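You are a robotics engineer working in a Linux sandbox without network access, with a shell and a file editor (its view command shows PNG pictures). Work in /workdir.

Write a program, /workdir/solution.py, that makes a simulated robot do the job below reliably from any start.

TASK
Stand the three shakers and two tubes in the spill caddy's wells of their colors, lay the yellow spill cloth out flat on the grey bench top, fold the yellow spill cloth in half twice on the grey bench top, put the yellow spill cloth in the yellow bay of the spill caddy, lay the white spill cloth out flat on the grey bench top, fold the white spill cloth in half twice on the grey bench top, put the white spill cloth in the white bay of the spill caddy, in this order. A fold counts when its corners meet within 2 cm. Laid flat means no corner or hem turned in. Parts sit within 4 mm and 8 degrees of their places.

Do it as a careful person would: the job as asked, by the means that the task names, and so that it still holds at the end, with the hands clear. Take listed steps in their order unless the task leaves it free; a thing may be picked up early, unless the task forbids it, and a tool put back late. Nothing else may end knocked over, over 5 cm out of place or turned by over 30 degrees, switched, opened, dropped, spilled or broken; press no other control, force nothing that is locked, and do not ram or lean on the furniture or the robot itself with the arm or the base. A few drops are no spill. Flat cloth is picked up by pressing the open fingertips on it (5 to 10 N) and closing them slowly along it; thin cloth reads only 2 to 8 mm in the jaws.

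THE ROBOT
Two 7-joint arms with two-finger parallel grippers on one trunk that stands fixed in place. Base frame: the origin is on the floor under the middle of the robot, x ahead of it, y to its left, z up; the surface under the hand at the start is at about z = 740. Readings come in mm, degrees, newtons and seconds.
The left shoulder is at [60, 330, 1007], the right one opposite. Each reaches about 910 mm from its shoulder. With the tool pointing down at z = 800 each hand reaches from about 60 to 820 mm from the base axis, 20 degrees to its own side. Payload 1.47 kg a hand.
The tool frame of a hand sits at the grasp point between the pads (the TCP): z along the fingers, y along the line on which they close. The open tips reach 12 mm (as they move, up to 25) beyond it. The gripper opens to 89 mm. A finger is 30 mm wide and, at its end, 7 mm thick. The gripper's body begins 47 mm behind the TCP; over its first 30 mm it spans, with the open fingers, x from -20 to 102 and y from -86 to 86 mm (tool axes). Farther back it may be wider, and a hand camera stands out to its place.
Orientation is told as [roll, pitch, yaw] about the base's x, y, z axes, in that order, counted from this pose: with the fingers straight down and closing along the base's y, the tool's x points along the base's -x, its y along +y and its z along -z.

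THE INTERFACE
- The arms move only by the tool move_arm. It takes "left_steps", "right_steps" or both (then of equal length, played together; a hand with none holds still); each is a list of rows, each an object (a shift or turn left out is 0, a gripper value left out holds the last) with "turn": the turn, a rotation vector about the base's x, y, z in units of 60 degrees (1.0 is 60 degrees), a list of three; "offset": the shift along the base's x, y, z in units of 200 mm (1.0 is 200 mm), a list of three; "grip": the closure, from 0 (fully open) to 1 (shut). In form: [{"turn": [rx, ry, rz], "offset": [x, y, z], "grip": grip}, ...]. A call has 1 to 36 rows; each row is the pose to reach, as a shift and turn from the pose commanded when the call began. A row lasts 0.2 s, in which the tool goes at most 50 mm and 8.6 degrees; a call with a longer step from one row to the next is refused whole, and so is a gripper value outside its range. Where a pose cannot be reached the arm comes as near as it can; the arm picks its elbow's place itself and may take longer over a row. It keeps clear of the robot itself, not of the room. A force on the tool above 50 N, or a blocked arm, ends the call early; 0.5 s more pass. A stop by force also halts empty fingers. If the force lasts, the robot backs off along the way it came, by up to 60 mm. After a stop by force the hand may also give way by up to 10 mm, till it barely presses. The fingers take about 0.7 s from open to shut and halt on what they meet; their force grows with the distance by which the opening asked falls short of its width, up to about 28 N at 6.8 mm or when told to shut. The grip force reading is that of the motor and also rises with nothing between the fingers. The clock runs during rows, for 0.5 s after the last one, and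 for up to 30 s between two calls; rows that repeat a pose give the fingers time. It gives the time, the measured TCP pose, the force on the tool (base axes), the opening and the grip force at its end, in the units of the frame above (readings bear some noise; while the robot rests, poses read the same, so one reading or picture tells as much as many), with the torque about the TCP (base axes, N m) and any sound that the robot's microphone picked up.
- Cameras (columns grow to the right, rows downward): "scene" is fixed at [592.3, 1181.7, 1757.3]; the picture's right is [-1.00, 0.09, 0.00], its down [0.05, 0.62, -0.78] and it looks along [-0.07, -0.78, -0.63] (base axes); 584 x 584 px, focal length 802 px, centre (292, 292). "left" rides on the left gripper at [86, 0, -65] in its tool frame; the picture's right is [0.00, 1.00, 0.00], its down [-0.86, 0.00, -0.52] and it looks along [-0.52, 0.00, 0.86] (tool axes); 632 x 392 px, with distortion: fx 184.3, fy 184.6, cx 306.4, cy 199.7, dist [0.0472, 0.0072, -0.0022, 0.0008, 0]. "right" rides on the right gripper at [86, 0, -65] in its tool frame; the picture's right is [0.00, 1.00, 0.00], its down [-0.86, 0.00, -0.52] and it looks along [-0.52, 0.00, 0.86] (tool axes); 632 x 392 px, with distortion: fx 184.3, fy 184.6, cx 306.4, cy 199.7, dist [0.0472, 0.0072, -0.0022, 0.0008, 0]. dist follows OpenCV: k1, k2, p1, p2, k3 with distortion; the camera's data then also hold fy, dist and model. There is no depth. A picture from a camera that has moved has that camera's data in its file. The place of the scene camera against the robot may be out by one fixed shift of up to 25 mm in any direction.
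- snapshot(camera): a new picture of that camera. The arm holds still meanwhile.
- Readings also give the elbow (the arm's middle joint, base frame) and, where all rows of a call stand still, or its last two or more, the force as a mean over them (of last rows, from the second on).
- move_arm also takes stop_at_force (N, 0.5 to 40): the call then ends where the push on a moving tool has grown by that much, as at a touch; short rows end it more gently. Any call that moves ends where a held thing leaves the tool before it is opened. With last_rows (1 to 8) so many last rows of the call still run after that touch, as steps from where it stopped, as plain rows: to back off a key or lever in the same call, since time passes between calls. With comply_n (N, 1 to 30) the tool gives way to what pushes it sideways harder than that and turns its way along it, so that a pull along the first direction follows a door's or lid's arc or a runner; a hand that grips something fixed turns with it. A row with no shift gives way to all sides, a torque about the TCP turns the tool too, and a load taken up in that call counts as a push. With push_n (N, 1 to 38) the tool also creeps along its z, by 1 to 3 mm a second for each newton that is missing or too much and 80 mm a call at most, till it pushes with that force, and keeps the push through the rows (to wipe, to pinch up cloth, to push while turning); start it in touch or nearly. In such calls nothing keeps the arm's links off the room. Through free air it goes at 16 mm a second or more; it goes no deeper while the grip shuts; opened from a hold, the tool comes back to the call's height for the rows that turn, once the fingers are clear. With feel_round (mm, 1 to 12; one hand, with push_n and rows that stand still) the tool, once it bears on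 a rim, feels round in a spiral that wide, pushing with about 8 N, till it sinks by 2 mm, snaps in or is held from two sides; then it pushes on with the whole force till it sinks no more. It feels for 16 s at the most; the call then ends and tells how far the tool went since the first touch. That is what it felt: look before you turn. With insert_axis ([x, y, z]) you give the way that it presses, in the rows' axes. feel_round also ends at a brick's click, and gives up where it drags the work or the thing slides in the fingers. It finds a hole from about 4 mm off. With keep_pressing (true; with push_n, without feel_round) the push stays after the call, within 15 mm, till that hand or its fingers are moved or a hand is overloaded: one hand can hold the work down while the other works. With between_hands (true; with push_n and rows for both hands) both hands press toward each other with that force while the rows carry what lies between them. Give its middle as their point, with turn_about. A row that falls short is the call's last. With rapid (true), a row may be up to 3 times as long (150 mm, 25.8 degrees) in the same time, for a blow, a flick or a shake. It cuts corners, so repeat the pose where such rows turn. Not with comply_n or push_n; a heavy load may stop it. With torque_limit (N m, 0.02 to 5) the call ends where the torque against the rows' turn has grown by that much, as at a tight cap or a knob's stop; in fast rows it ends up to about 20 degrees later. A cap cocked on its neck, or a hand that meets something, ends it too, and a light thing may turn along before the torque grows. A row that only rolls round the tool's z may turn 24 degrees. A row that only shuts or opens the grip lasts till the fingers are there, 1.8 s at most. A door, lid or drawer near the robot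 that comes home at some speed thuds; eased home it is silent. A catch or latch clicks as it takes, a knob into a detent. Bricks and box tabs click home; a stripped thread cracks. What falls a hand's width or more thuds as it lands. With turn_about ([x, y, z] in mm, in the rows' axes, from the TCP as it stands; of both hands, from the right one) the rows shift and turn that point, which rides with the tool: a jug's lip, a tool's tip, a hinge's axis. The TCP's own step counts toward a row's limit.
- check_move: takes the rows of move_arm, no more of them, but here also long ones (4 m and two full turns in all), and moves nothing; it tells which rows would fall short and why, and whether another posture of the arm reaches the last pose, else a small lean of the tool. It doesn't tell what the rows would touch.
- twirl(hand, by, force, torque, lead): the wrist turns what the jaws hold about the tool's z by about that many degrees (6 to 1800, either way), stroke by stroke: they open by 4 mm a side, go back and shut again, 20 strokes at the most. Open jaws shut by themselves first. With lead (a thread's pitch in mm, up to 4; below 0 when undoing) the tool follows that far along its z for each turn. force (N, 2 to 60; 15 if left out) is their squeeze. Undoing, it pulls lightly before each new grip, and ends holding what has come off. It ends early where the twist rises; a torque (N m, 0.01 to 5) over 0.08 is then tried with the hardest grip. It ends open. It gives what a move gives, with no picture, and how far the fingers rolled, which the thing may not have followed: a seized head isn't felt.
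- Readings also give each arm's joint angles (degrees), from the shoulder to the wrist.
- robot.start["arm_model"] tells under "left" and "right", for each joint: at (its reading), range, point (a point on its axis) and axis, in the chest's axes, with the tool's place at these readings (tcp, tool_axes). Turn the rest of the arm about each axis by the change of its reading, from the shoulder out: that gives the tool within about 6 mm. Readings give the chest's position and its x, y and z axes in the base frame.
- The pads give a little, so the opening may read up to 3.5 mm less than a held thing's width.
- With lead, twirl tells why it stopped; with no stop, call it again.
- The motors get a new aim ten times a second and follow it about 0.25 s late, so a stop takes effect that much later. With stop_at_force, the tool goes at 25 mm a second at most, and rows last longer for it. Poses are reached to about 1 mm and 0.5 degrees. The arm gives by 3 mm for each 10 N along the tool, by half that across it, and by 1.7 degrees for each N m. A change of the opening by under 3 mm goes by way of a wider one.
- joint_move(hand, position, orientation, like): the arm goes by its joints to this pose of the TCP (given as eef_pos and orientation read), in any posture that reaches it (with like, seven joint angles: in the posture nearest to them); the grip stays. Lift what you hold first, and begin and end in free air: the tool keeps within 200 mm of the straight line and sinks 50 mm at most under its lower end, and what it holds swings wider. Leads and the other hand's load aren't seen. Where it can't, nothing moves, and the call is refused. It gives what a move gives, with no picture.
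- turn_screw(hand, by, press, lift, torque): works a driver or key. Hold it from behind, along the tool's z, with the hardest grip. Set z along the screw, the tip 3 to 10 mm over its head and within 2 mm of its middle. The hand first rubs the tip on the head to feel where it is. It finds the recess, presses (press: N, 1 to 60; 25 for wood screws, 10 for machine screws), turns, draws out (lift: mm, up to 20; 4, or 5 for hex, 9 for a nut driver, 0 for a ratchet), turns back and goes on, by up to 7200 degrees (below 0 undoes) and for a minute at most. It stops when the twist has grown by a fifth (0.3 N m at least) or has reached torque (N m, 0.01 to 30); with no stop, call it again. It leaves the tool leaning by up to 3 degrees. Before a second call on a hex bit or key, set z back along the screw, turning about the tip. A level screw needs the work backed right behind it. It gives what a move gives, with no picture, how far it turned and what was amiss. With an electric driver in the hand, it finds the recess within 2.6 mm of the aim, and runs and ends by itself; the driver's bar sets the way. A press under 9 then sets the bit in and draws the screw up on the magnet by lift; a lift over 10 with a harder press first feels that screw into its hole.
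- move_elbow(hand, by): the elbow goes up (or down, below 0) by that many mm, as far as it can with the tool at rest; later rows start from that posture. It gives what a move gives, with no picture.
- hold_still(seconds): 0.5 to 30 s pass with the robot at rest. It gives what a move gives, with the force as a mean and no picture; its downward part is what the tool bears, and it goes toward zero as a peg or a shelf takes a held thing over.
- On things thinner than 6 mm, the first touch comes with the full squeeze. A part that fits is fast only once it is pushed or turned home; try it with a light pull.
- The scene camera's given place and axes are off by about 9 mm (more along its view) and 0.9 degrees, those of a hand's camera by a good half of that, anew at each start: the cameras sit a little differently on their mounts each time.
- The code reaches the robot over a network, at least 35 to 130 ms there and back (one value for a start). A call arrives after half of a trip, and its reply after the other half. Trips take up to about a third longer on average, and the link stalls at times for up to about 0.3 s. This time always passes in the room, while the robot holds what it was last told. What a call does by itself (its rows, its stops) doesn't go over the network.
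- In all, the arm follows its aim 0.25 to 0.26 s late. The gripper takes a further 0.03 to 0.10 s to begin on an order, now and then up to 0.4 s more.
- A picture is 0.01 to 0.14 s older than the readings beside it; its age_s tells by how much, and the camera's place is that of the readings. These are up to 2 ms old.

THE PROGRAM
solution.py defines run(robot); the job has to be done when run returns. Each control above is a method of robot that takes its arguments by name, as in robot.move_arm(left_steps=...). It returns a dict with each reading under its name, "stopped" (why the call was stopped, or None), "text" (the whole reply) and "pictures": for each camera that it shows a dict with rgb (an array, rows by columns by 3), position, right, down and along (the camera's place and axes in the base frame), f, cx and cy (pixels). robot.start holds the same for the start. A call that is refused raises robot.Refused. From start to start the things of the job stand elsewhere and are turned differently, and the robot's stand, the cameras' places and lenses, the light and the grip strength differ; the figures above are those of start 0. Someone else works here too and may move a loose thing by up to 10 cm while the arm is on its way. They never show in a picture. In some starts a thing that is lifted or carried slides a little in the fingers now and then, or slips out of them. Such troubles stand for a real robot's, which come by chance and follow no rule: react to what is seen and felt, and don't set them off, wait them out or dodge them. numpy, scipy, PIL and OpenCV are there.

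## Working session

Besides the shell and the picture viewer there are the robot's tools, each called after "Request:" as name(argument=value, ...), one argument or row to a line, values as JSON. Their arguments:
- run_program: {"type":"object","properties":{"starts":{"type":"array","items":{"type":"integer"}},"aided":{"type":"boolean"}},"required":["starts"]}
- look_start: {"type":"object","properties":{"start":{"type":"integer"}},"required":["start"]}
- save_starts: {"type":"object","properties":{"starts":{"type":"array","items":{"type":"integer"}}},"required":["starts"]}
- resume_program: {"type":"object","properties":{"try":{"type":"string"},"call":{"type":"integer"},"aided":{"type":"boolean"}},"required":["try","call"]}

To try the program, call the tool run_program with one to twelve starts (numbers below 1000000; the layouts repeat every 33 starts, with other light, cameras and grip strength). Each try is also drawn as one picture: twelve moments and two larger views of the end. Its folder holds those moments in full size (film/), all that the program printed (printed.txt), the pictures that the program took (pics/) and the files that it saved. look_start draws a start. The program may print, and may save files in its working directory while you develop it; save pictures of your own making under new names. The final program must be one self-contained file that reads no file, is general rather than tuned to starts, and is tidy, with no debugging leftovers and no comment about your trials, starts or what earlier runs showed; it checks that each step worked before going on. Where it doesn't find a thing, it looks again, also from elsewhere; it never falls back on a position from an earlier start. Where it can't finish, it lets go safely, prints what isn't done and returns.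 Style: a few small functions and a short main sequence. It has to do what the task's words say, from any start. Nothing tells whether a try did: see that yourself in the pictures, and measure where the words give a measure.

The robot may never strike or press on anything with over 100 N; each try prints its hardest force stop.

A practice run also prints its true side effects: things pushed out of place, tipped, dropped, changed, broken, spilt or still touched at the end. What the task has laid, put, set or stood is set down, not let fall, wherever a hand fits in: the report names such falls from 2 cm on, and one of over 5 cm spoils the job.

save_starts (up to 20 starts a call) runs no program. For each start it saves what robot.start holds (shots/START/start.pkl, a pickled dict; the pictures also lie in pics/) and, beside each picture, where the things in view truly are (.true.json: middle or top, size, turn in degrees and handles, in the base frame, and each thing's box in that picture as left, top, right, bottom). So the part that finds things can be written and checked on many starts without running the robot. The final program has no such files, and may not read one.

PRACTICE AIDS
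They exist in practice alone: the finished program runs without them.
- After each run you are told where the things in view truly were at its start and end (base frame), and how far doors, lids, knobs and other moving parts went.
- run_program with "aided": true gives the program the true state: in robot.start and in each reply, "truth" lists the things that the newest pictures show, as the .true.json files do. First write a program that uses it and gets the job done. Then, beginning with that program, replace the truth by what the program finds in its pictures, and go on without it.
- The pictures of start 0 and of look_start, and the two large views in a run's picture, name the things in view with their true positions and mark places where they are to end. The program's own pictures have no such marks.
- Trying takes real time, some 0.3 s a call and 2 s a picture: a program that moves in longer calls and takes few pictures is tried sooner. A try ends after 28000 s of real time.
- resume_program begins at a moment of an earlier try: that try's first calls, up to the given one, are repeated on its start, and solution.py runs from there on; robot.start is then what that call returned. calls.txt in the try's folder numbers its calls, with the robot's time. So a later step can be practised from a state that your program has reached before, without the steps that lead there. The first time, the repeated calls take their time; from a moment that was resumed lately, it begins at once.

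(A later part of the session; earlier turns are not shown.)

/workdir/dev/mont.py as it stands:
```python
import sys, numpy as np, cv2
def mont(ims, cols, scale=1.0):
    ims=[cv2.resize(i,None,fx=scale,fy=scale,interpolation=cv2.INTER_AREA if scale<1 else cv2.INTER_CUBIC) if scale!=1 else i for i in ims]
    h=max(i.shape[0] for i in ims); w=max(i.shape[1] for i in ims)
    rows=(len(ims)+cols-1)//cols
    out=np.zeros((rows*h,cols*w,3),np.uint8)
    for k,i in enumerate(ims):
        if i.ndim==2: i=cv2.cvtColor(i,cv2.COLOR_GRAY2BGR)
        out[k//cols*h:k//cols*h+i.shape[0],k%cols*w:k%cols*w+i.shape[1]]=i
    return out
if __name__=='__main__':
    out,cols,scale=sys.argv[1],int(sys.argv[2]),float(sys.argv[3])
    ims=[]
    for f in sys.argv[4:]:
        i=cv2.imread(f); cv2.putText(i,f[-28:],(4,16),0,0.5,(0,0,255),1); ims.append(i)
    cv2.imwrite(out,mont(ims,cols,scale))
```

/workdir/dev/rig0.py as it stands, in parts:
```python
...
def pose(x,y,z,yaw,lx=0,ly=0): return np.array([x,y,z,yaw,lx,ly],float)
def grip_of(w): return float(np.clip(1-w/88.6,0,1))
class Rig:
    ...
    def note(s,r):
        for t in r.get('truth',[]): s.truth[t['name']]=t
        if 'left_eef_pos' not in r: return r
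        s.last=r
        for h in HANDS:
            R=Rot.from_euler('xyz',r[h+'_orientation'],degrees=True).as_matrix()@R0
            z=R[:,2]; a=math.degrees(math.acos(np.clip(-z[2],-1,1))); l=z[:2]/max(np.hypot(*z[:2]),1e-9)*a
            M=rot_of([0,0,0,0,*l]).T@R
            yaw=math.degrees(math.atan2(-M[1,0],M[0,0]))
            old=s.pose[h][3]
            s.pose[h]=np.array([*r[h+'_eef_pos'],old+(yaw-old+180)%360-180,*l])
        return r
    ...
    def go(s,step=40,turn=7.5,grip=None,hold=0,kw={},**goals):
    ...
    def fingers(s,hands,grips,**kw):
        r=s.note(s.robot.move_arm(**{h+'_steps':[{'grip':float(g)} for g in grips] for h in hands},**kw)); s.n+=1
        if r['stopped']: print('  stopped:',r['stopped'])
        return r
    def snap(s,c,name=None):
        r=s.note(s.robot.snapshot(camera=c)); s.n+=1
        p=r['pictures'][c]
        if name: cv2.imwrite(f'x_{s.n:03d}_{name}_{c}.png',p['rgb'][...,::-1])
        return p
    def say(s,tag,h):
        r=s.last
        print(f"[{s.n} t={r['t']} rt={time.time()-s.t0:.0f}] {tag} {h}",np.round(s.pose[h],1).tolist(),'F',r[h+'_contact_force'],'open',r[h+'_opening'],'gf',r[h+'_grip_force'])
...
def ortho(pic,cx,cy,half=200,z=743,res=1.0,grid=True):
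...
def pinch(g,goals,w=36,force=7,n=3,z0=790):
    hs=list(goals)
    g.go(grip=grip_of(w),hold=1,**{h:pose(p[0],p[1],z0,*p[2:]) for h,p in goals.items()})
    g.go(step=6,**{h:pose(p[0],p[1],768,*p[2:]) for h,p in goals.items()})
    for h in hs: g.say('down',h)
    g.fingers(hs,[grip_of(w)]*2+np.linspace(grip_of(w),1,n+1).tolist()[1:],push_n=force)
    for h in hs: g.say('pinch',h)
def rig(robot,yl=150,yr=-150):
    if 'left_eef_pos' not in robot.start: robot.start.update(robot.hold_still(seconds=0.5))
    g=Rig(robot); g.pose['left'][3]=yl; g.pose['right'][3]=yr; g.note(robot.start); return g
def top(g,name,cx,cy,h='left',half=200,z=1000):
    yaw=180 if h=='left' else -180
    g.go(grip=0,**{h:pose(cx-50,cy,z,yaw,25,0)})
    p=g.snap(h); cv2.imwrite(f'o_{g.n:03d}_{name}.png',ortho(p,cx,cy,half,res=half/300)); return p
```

View /workdir/dev/view/a.png

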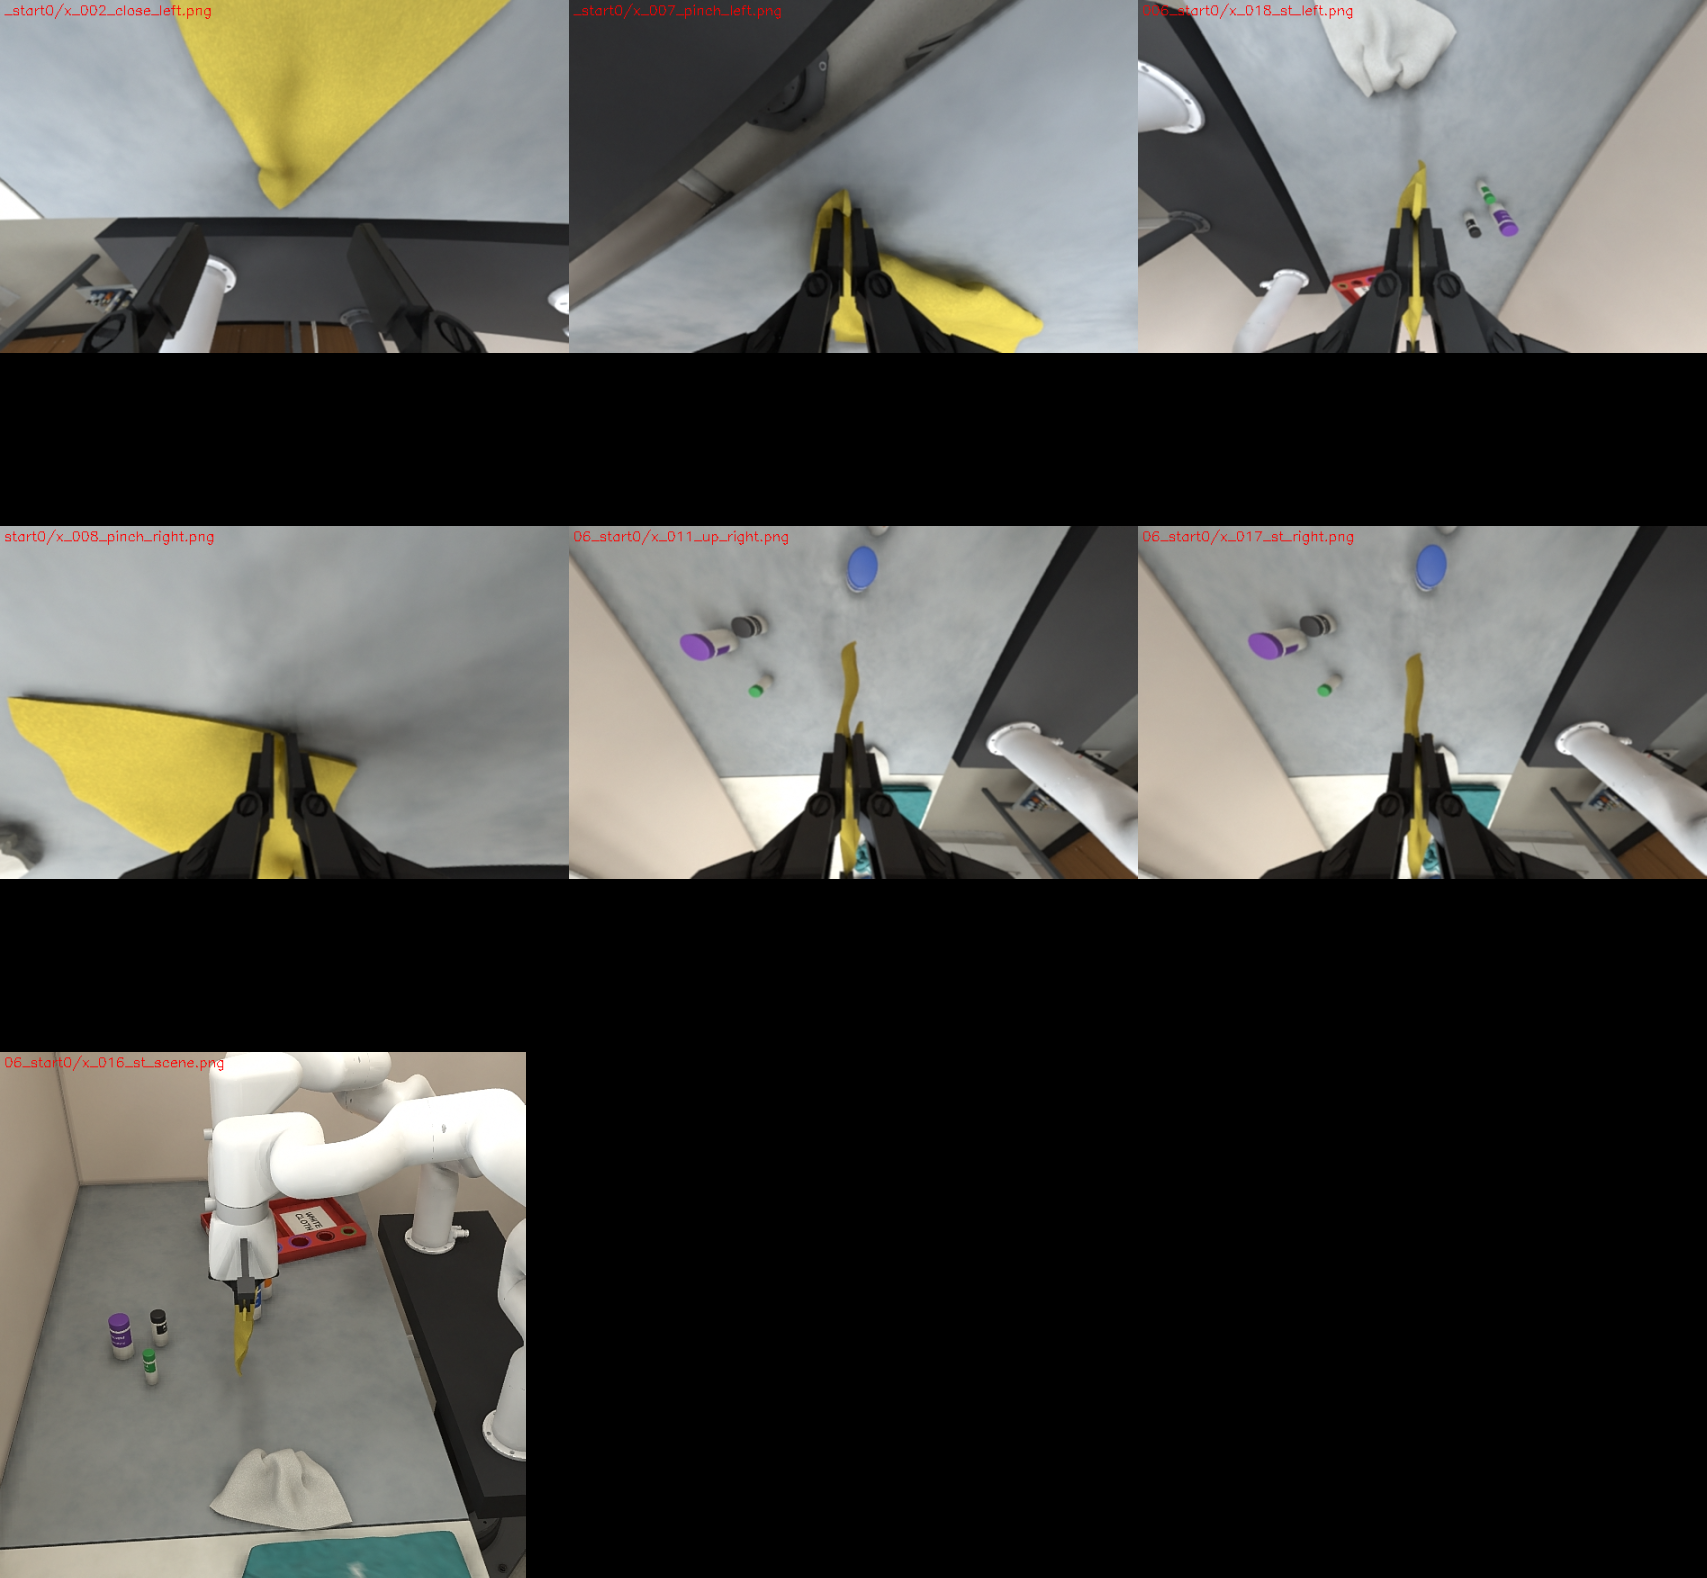

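```bash
cd /workdir; tail -6 runs/007_start0/calls.txt; ls runs/007_start0/film; python3 dev/mont.py dev/view/a.png 4 0.6 $(ls runs/007_start0/film/*.png | tail -4)
```

```text
34 63.8 s snapshot
35 65.3 s move_arm
36 66.9 s move_arm
37 68.5 s move_arm
38 70.2 s move_arm
39 74.2 s move_arm
00_45s.png
01_45s.png
02_53s.png
03_53s.png
04_62s.png
05_62s.png
06_69s.png
07_69s.png
08_74s.png
09_74s.png
10_74s.png
11_74s.png
```

View /workdir/dev/view/a.png

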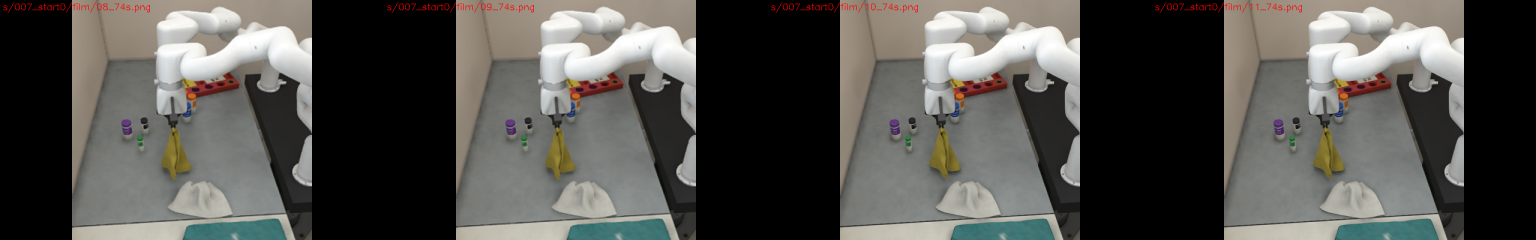

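```bash
cd /workdir; paste <(sed -n '20,39p' runs/006_start0/calls.txt) <(sed -n '20,39p' runs/007_start0/calls.txt); python3 dev/mont.py dev/view/a.png 4 0.7 runs/007_start0/film/0[0246]*.png
```

```text
20 42.9 s move_arm	20 42.9 s move_arm
21 44.9 s move_arm	21 44.9 s move_arm
22 45.0 s snapshot	22 45.0 s snapshot
23 45.1 s snapshot	23 45.1 s snapshot
24 48.0 s move_arm	24 48.0 s move_arm
25 48.1 s snapshot	25 48.0 s snapshot
26 52.7 s move_arm	26 52.7 s move_arm
27 54.0 s move_arm	27 53.9 s move_arm
28 55.4 s move_arm	28 55.3 s move_arm
29 62.8 s move_arm	29 62.3 s move_arm
30 62.9 s snapshot	30 62.4 s snapshot
31 63.1 s snapshot	31 62.5 s snapshot
32 68.5 s move_arm	32 63.6 s move_arm
33 68.6 s snapshot	33 63.7 s snapshot
34 68.8 s snapshot	34 63.8 s snapshot
35 70.2 s move_arm	35 65.3 s move_arm
36 71.8 s move_arm	36 66.9 s move_arm
37 73.4 s move_arm	37 68.5 s move_arm
38 75.1 s move_arm	38 70.2 s move_arm
39 75.2 s snapshot	39 74.2 s move_arm
```

View /workdir/dev/view/a.png

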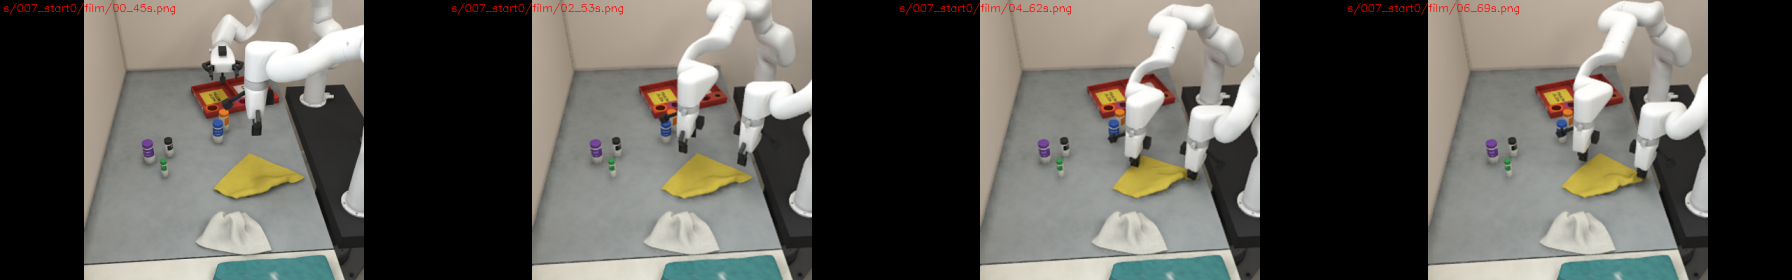

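```bash
cd /workdir; python3 - <<'E'
import re
s=open('dev/rig0.py').read()
s=s.replace("""        if 'left_eef_pos' not in r: return r
""","""        if 'left_eef_pos' not in r: return r
        for l in r['text'].split('\\n'):
            if not l.startswith(('t:','left_','right_','chest','left joints','right joints','stopped')): print('  TEXT',l[:200])
""")
s=s.replace("""            i=j
""","""            if any(np.linalg.norm(s.pose[h][:3]-P[j-1][:3])>15 for h,P in paths.items()): print('  SHORT',{h:np.round(s.pose[h]-P[j-1]).tolist() for h,P in paths.items()}); break
            i=j
""")
open('dev/rig0.py','w').write(s)
E
cat > solution.py <<'E'
import sys; sys.path.insert(0,'/workdir/dev')
from rig0 import *
def run(robot):
    g=rig(robot); L,R='left','right'
    g.go(left=pose(400,400,1000,180),right=pose(450,-50,1000,-270))
    A=np.array([224,191.]);B=np.array([466,79.]); e=(B-A)/np.linalg.norm(B-A); n=np.array([-e[1],e[0]])
    yaw=math.degrees(math.atan2(e[1],e[0]))-180
    g.go(right=pose(*B,860,yaw))
    for k,(w,inset,force) in enumerate([(50,33,7),(50,20,7),(65,40,7),(36,25,9)]):
        b=B-e*22+n*inset
        print('test',w,inset,force)
        pinch(g,{R:(*b,yaw)},w=w,force=force,n=3,z0=800)
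        g.snap(R,f'{k}a')
        g.go(right=pose(*b,815,yaw),step=15,hold=1); g.say('lift',R); g.snap(R,f'{k}b')
        g.go(right=pose(*b,768,yaw),step=15); g.say('down',R)
        g.fingers([R],[grip_of(w)]); g.say('open',R)
        g.go(right=pose(*b,800,yaw),step=15,hold=2); g.snap(R,f'{k}c')
E
```

```text
(no output)
```

Request:
resume_program(
  try="005_start0",
  call=23,
)

```text
start 0: the program ran to its end; ended at 111 s after 42 calls; force stops 0; side effects: none; picture: runs/008_start0/film.png
truly, at the start (base frame, mm): spill caddy middle [436.0, -390.0, 756.0], turned 107.0 degrees; orange acid neutralizer shaker middle [503.0, -135.0, 787.0], turned -74.0 degrees; blue base neutralizer shaker middle [532.0, -62.0, 787.0], turned 178.0 degrees; purple absorbent shaker middle [808.0, 47.0, 787.0], turned 160.0 degrees; black waste bag tube middle [732.0, 16.0, 780.0], turned -96.0 degrees; green test strip tube middle [744.0, 136.0, 780.0], turned 138.0 degrees; yellow spill cloth middle [726.0, 347.0, 759.0]; grey bench top top [599.0, -98.0, 740.0], turned -90.0 degrees; yellow bay of the spill caddy top [531.0, -392.0, 744.0], turned 107.0 degrees; white spill cloth middle [512.0, 419.0, 760.0]; white bay of the spill caddy top [358.0, -444.0, 744.0], turned 107.0 degrees
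truly, at the end (base frame, mm): spill caddy middle [436.0, -390.0, 756.0], turned 107.0 degrees; orange acid neutralizer shaker middle [503.0, -135.0, 787.0], turned -74.0 degrees; blue base neutralizer shaker middle [532.0, -62.0, 787.0], turned 178.0 degrees; purple absorbent shaker middle [808.0, 47.0, 787.0], turned 160.0 degrees; black waste bag tube middle [732.0, 16.0, 780.0], turned -96.0 degrees; green test strip tube middle [744.0, 136.0, 780.0], turned 138.0 degrees; yellow spill cloth middle [414.0, 159.0, 750.0]; grey bench top top [599.0, -98.0, 740.0], turned -90.0 degrees; yellow bay of the spill caddy top [531.0, -392.0, 744.0], turned 107.0 degrees; white spill cloth middle [512.0, 419.0, 760.0]; white bay of the spill caddy top [358.0, -444.0, 744.0], turned 107.0 degrees; folded teal scrub top middle [429.0, 688.0, 769.0], turned -89.0 degrees; folded teal scrub top middle [436.0, 691.0, 749.0], turned -91.0 degrees
  TEXT taken
  TEXT taken
test 50 33 7
[4 t=54.2 rt=12] down right [457.8, 118.0, 768.8, -205.2, 0.4, -0.1] F [-0.2, -0.7, 0.5] open 50.1 gf 0.0
[5 t=61.4 rt=31] pinch right [459.4, 120.6, 769.7, -205.0, 0.8, 0.2] F [0.0, 0.9, 6.6] open 6.3 gf 6.8
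[7 t=63.9 rt=40] lift right [459.0, 116.2, 808.4, -205.1, -0.7, -0.3] F [0.2, -0.7, -0.1] open 6.3 gf 5.7
[9 t=65.3 rt=45] down right [460.5, 118.7, 770.1, -204.6, 0.4, 0.1] F [-0.2, -0.7, 4.0] open 5.7 gf 5.2
[10 t=66.5 rt=49] open right [459.8, 118.1, 768.3, -204.6, 0.0, 0.1] F [0.0, -0.8, 0.2] open 50.6 gf 0.0
test 50 20 7
[14 t=71.1 rt=57] down right [454.3, 106.3, 768.0, -205.1, -0.0, 0.1] F [0.4, 0.0, 0.3] open 50.6 gf 0.2
[15 t=78.5 rt=77] pinch right [456.0, 107.6, 768.7, -204.7, 0.3, 0.1] F [-0.7, 1.6, 7.2] open 7.1 gf 4.7
[17 t=80.3 rt=83] lift right [453.0, 105.6, 809.9, -205.1, -0.3, -0.2] F [0.1, 0.4, -0.6] open 6.7 gf 4.2
[19 t=81.7 rt=88] down right [456.7, 106.0, 768.9, -204.6, 0.1, 0.3] F [-1.0, -1.0, 5.7] open 6.7 gf 3.9
[20 t=83.8 rt=92] open right [456.4, 105.9, 768.8, -204.6, 0.0, 0.1] F [-0.4, 0.0, -0.1] open 49.9 gf 0.1
test 65 40 7
[24 t=88.4 rt=99] down right [462.1, 124.5, 767.5, -204.5, -0.4, -0.1] F [0.9, 0.3, -0.2] open 65.3 gf 0.0
[25 t=91.4 rt=107] pinch right [463.6, 126.2, 769.0, -204.5, 0.1, 0.6] F [0.6, 0.0, 7.1] open 8.3 gf 17.0
[27 t=93.2 rt=113] lift right [460.1, 121.9, 810.3, -204.9, -0.2, -0.5] F [0.0, -0.4, 0.6] open 7.9 gf 16.7
[29 t=94.5 rt=118] down right [464.4, 125.8, 773.1, -204.9, 0.1, 0.2] F [-0.1, -2.7, 8.8] open 7.9 gf 16.7
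[30 t=96.8 rt=123] open right [464.6, 126.0, 774.9, -204.9, 0.2, 0.1] F [-1.1, -0.7, 1.3] open 65.9 gf 0.1
test 36 25 9
[34 t=101.2 rt=131] down right [456.3, 111.3, 769.4, -204.9, 0.2, -0.3] F [0.5, -0.1, 2.2] open 36.9 gf 0.2
[35 t=104.0 rt=138] pinch right [459.8, 113.0, 770.9, -205.1, 0.4, 0.0] F [0.4, -1.9, 10.6] open 7.2 gf 20.5
[37 t=105.6 rt=144] lift right [452.5, 107.8, 808.0, -204.5, -0.5, -0.2] F [0.3, 0.1, 0.2] open 5.9 gf 16.6
[39 t=107.0 rt=149] down right [458.4, 110.8, 770.9, -205.0, -0.0, 0.2] F [-0.9, 0.2, 5.4] open 5.9 gf 16.4
[40 t=109.1 rt=154] open right [458.3, 110.3, 772.0, -205.0, -0.1, 0.2] F [-0.6, 1.9, 0.6] open 35.9 gf 0.1
```

```bash
cd /workdir; python3 - <<'E'
import sys,glob,cv2; sys.path.insert(0,'dev')
from mont import mont
fs=sorted(glob.glob('runs/008_start0/x_*'))
cv2.imwrite('dev/view/a.png',mont([cv2.imread(f)[120:392,130:500] for f in fs],3,1.2))
E
```

```text
(no output)
```

View /workdir/dev/view/a.png

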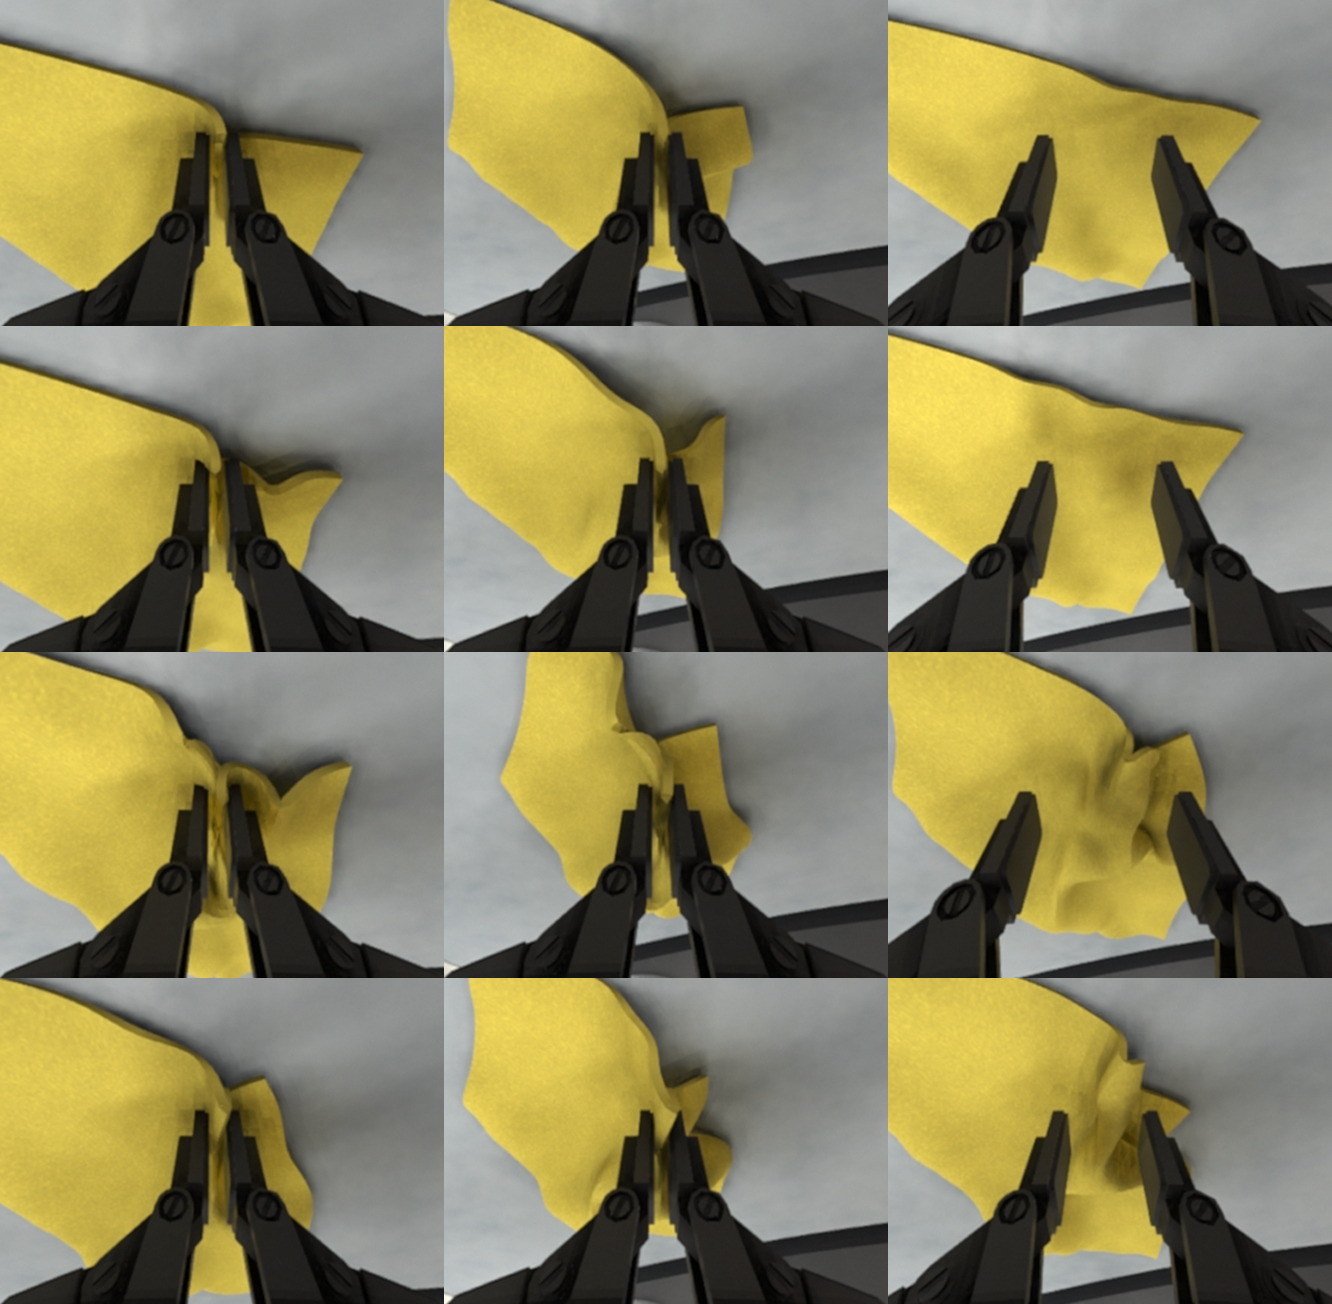

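```bash
cd /workdir
python3 - <<'E'
import sys,glob,cv2,pickle,json; sys.path.insert(0,'dev')
from mont import mont
from rig0 import *
ims=[]
for s in (0,2,5,8,11,13,19,23,27,29,30,31):
    d=pickle.load(open(f'shots/{s}/start.pkl','rb')); p=d['pictures']['left']
    T={t['name']:t for t in json.load(open(f'shots/{s}/pics/000_scene.true.json'))['things']}
    c=T['white spill cloth']['centre']
    o=ortho(p,c[0],c[1]-60,220,res=2,grid=False)
    f=np.log(cv2.GaussianBlur(o.astype('f4'),(0,0),0.8)+3)
    ch=f[...,2]-f[...,0]; ch-=np.median(ch[:,150:])
    ims+= [o,np.clip(128+ch*900,0,255).astype('u1')]
cv2.imwrite('dev/view/a.png',mont(ims,6,1))
E
```

```text
(no output)
```

View /workdir/dev/view/a.png

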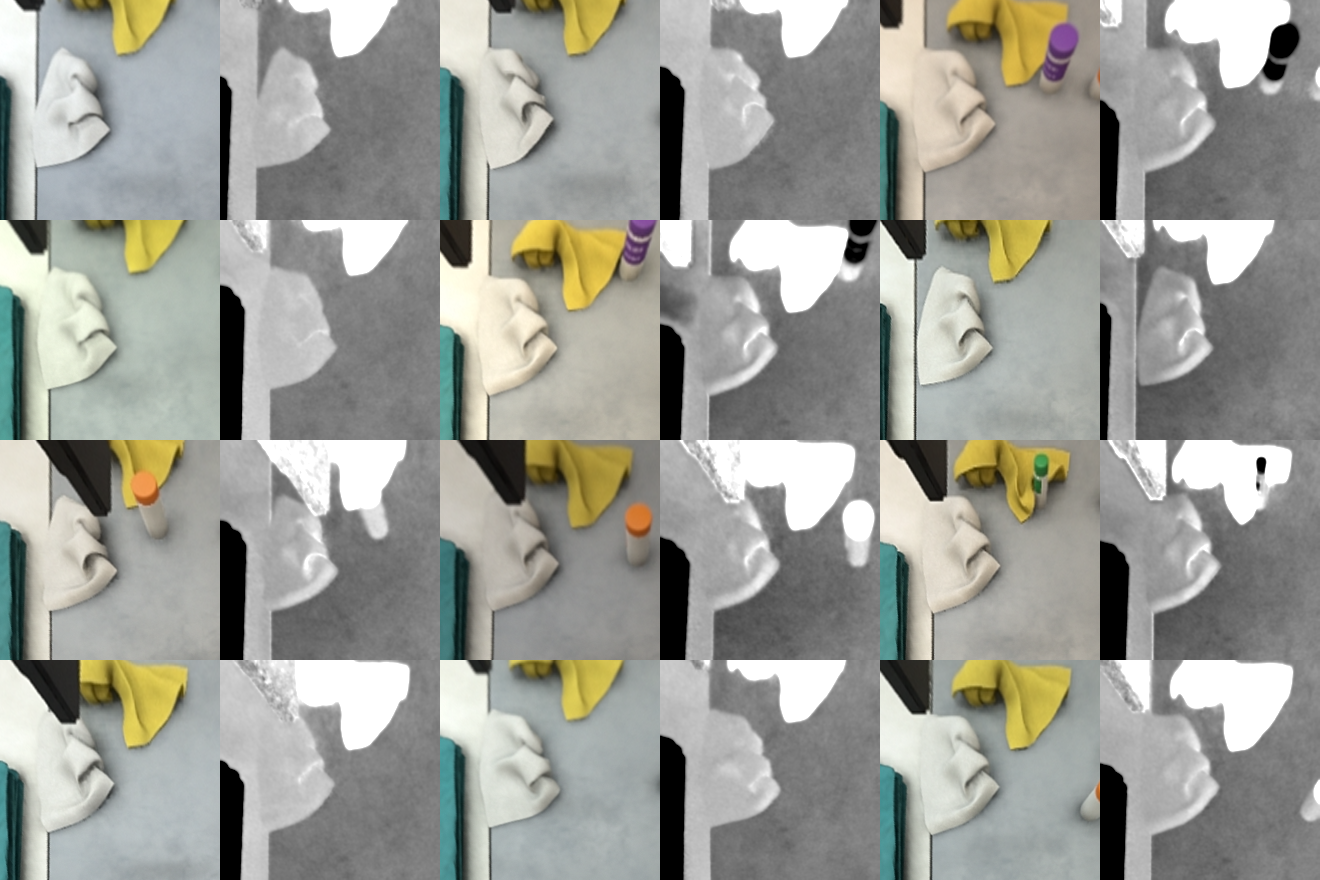

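```bash
cd /workdir; cat > dev/cl0.py <<'E'
from rig0 import *
L,R='left','right'
def unit(v): return v/np.linalg.norm(v)
def perp(v): return np.array([-v[1],v[0]])
def ang(v): return math.degrees(math.atan2(v[1],v[0]))
def look(g,name,cx,cy,half=230,h=L):
    park={R:pose(380,-260,1020,-200)} if h==L else {L:pose(380,420,1020,200)}
    g.go(grip=0,**{h:pose(cx-50,cy,1020,180 if h==L else -180,15,0)},**park,hold=1)
    p=g.snap(h); o=ortho(p,cx,cy,half,744,1,False)
    hsv=cv2.cvtColor(o,cv2.COLOR_BGR2HSV)
    m=((hsv[...,0]>18)&(hsv[...,0]<38)&(hsv[...,1]>85)&(hsv[...,2]>50)).astype('u1')
    m=cv2.morphologyEx(m,cv2.MORPH_CLOSE,np.ones((3,3)))
    c=max(cv2.findContours(m,cv2.RETR_EXTERNAL,cv2.CHAIN_APPROX_NONE)[0],key=cv2.contourArea)[:,0].astype(float)
    P=np.stack([cx+half-.5-c[:,1],cy+half-.5-c[:,0]],1)
    if cv2.contourArea(P.astype('f4'),True)<0: P=P[::-1]
    s=np.r_[0,np.cumsum(np.linalg.norm(np.diff(np.r_[P,P[:1]],axis=0),axis=1))]; t=np.arange(0,s[-1],1.)
    P=np.stack([np.interp(t,s,np.r_[P[:,k],P[0,k]]) for k in (0,1)],1)
    area=cv2.contourArea(P.astype('f4')); cs=corners(P)
    o=ortho(p,cx,cy,half,744,1,True)
    for c in cs:
        q=(int(cy+half-c['p'][1]),int(cx+half-c['p'][0])); cv2.circle(o,q,3,(255,0,0),1); cv2.putText(o,f"{c['a']:.0f}/{c['r']:.0f}",(q[0]+4,q[1]),0,.4,(255,0,0),1)
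    cv2.putText(o,f'{name} {area**.5:.0f}',(5,2*half-8),0,.6,(0,0,255),1)
    cv2.imwrite(f'o_{g.n:03d}_{name}.png',o)
    print(f"[{g.n} t={g.last['t']} rt={time.time()-g.t0:.0f}]",name,'side',round(area**.5),[(*np.round(c['p']).astype(int).tolist(),round(c['a']),round(c['r'])) for c in cs])
    return P,area,cs
def corners(P,k=22):
    a=np.roll(P,k,0)-P; b=np.roll(P,-k,0)-P
    A=np.degrees(np.arctan2(b[:,0]*a[:,1]-b[:,1]*a[:,0],(a*b).sum(1)))%360
    out=[]; n=len(P)
    for i in range(n):
        w=A[np.arange(i-k,i+k+1)%n]
        if A[i]<135 and np.argmin(w)==k:
            ls=[]
            for sg in (-1,1):
                Q=P[(i+sg*np.arange(8,40))%n]; m=Q.mean(0); d=np.linalg.svd(Q-m)[2][0]; d*=np.sign(d@(m-P[i])); ls.append((m,d))
            t=np.linalg.lstsq(np.c_[ls[0][1],-ls[1][1]],ls[1][0]-ls[0][0],rcond=None)[0]; x=ls[0][0]+t[0]*ls[0][1]
            r=np.linalg.norm(P-x,axis=1).min()
            out.append(dict(p=x if r<6 else P[i],a=math.degrees(math.acos(ls[0][1]@ls[1][1])),r=r,d0=ls[0][1],d1=ls[1][1],i=i))
    return out
def yaw_for(h,p,camdir):
    b=ang(p-[60,330 if h==L else -330]); y=ang(camdir)+180
    if h==L:
        y=(y-b)%360
        return b+(y if 15<y<345 else (y+180)%360)
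    y=(b-y)%360
    return b-(y if 15<y<345 else (y+180)%360)
def grab(g,goals,w=50,force=7):
    g.go(grip=grip_of(w),**{h:pose(p[0],p[1],880,*p[2:]) for h,p in goals.items()})
    pinch(g,goals,w=w,force=force,n=2,z0=790)
def drop(g,hs,w=50):
    g.fingers(hs,[grip_of(w)])
    g.go(step=20,**{h:g.pose[h]+[0,0,90,0,0,0] for h in hs})
def spread(g,c0,c1,cy=170):
    e=unit(c1['p']-c0['p']); n=perp(e)   # ccw: inside is left
    def spot(c,ed,d):
        other=c['d0'] if d=='d1' else c['d1']; ed=c[d]; nn=perp(ed); nn*=np.sign(nn@other)
        return c['p']+ed*18+nn*28,-ed
    a,b=spot(c0,e,'d1'),spot(c1,-e,'d0')
    if a[0][1]<b[0][1]: a,b=b,a
    ya,yb=yaw_for(L,*a),yaw_for(R,*b)
    grab(g,{L:(*a[0],ya),R:(*b[0],yb)})
    d=np.linalg.norm(a[0]-b[0])
    fy=lambda y,cam,s:y+((s*90-ang(cam))+180)%360-180
    ya2,yb2=fy(ya,a[1],1),fy(yb,b[1],-1)
    g.go(left=[pose(*a[0],880,ya),pose(600,cy+d/2,1060,ya2)],right=[pose(*b[0],880,yb),pose(600,cy-d/2,1060,yb2)],step=30,hold=2)
    for k in range(12):
        f=(g.last['right_contact_force'][1]-g.last['left_contact_force'][1])/2
        if f>1.2: break
        d+=8; g.go(left=pose(600,cy+d/2,1060,ya2),right=pose(600,cy-d/2,1060,yb2),hold=2)
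    print('taut at',round(d),f,g.last['left_opening'],g.last['right_opening']); d-=10
    way=[(630,1000),(570,900),(400,790),(345,770)]
    g.go(left=[pose(x,cy+d/2,z,ya2) for x,z in way],right=[pose(x,cy-d/2,z,yb2) for x,z in way],step=25)
    drop(g,[L,R])
def hang(g,c,cy=170):
    b=unit(c['d0']+c['d1']); p=c['p']+b*36; y=yaw_for(L,p,b)
    grab(g,{L:(*p,y)},w=46)
    g.go(left=[pose(*p,950,y),pose(600,cy,1140,180)],step=35,hold=2); g.say('hang',L)
    g.go(left=[pose(620,cy,1080,180),pose(320,cy,800,180),pose(290,cy,770,180)],step=28)
    drop(g,[L])
def flatten(g,P,area,cs,S=262):
    for it in range(6):
        if len(cs)==4 and area>0.94*S*S and all(abs(c['a']-90)<15 for c in cs): return P,area,cs
        q=lambda c:abs(c['a']-85)/20+c['r']/4
        prs=[(q(a)+q(b)+abs(np.linalg.norm(a['p']-b['p'])-S)/15,k) for k,(a,b) in enumerate(zip(cs,cs[1:]+cs[:1])) if 190<np.linalg.norm(a['p']-b['p'])<290 and max(a['p'][0],b['p'][0])<700 and min(a['p'][1],b['p'][1])<200]
        if prs:
            k=min(prs)[1]; spread(g,cs[k],cs[(k+1)%len(cs)])
        else: hang(g,min([c for c in cs if c['p'][0]<740],key=q))
        P,area,cs=look(g,f'it{it}',450,170)
    return None
def quad(P):
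    (x,y),(w,h),a=cv2.minAreaRect(P.astype('f4')); u=np.array([math.cos(math.radians(a)),math.sin(math.radians(a))])
    if abs(u[0])<abs(u[1]): u=perp(u); w,h=h,w
    u*=np.sign(u[0]); print('rect',round(x),round(y),round(w,1),round(h,1),round(ang(u),1))
    return np.array([x,y]),u,perp(u),w,h
def close(g,name,c,h=L):
    for k,y in enumerate((100,260)):
        g.go(grip=0,**{h:pose(*c,870,y,0,0)},hold=1); g.snap(h,name)
E
cat > solution.py <<'E'
import sys,os; sys.path.insert(0,'/workdir/dev')
from cl0 import *
def run(robot):
    g=rig(robot); var=int(os.getcwd().split('start')[-1])//33%4; print('variant',var,time.time())
    r=flatten(g,*look(g,'first',700,340))
    if not r: return
    c,u,v,w,h=quad(r[0]); print('FLAT call',g.n)
    yl,yr=270+ang(u),-270+ang(u); hh=h/2-17
    both=lambda way,**k: g.go(left=[pose(*(c+u*a+v*hh),z,yl,*(u*l)) for a,z,l in way],right=[pose(*(c+u*a-v*hh),z,yr,*(u*l)) for a,z,l in way],**k)
    if var in (0,1):
        grab(g,{L:(*(c+v*hh),yl),R:(*(c-v*hh),yr)},w=50 if var==0 else 42)
        both([(0,885,0)],step=20,hold=2); g.snap('scene','mid'); g.snap(L,'mid')
        both([(-10,870,0),(-60,830,0),(-115,785,0),(-135,772,0)],step=15); g.snap(L,'laid')
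        drop(g,[L,R],w=35)
    else:
        a=-w/2+(27 if var==2 else 18); ww=50 if var==2 else 44
        grab(g,{L:(*(c+u*a+v*hh),yl),R:(*(c+u*a-v*hh),yr)},w=ww)
        e=w/2-(a+w/2+ww/2)
        both([(a+25,820,0),(-30,850,-10),(30,840,-30),(e+18,772,-45)],step=15,hold=1); g.snap('scene','mid'); g.snap(L,'laid')
        g.fingers([L,R],[grip_of(30)]); both([(e+70,800,-45),(e+70,880,0)],step=15)
    P,area,cs=look(g,'fold1',*c); g.snap('scene','fold1'); c,u,v,w,h=quad(P); print('FOLD1 call',g.n)
    close(g,'f1',c+v*h*.4)
    print(time.time())
E
```

```text
(no output)
```

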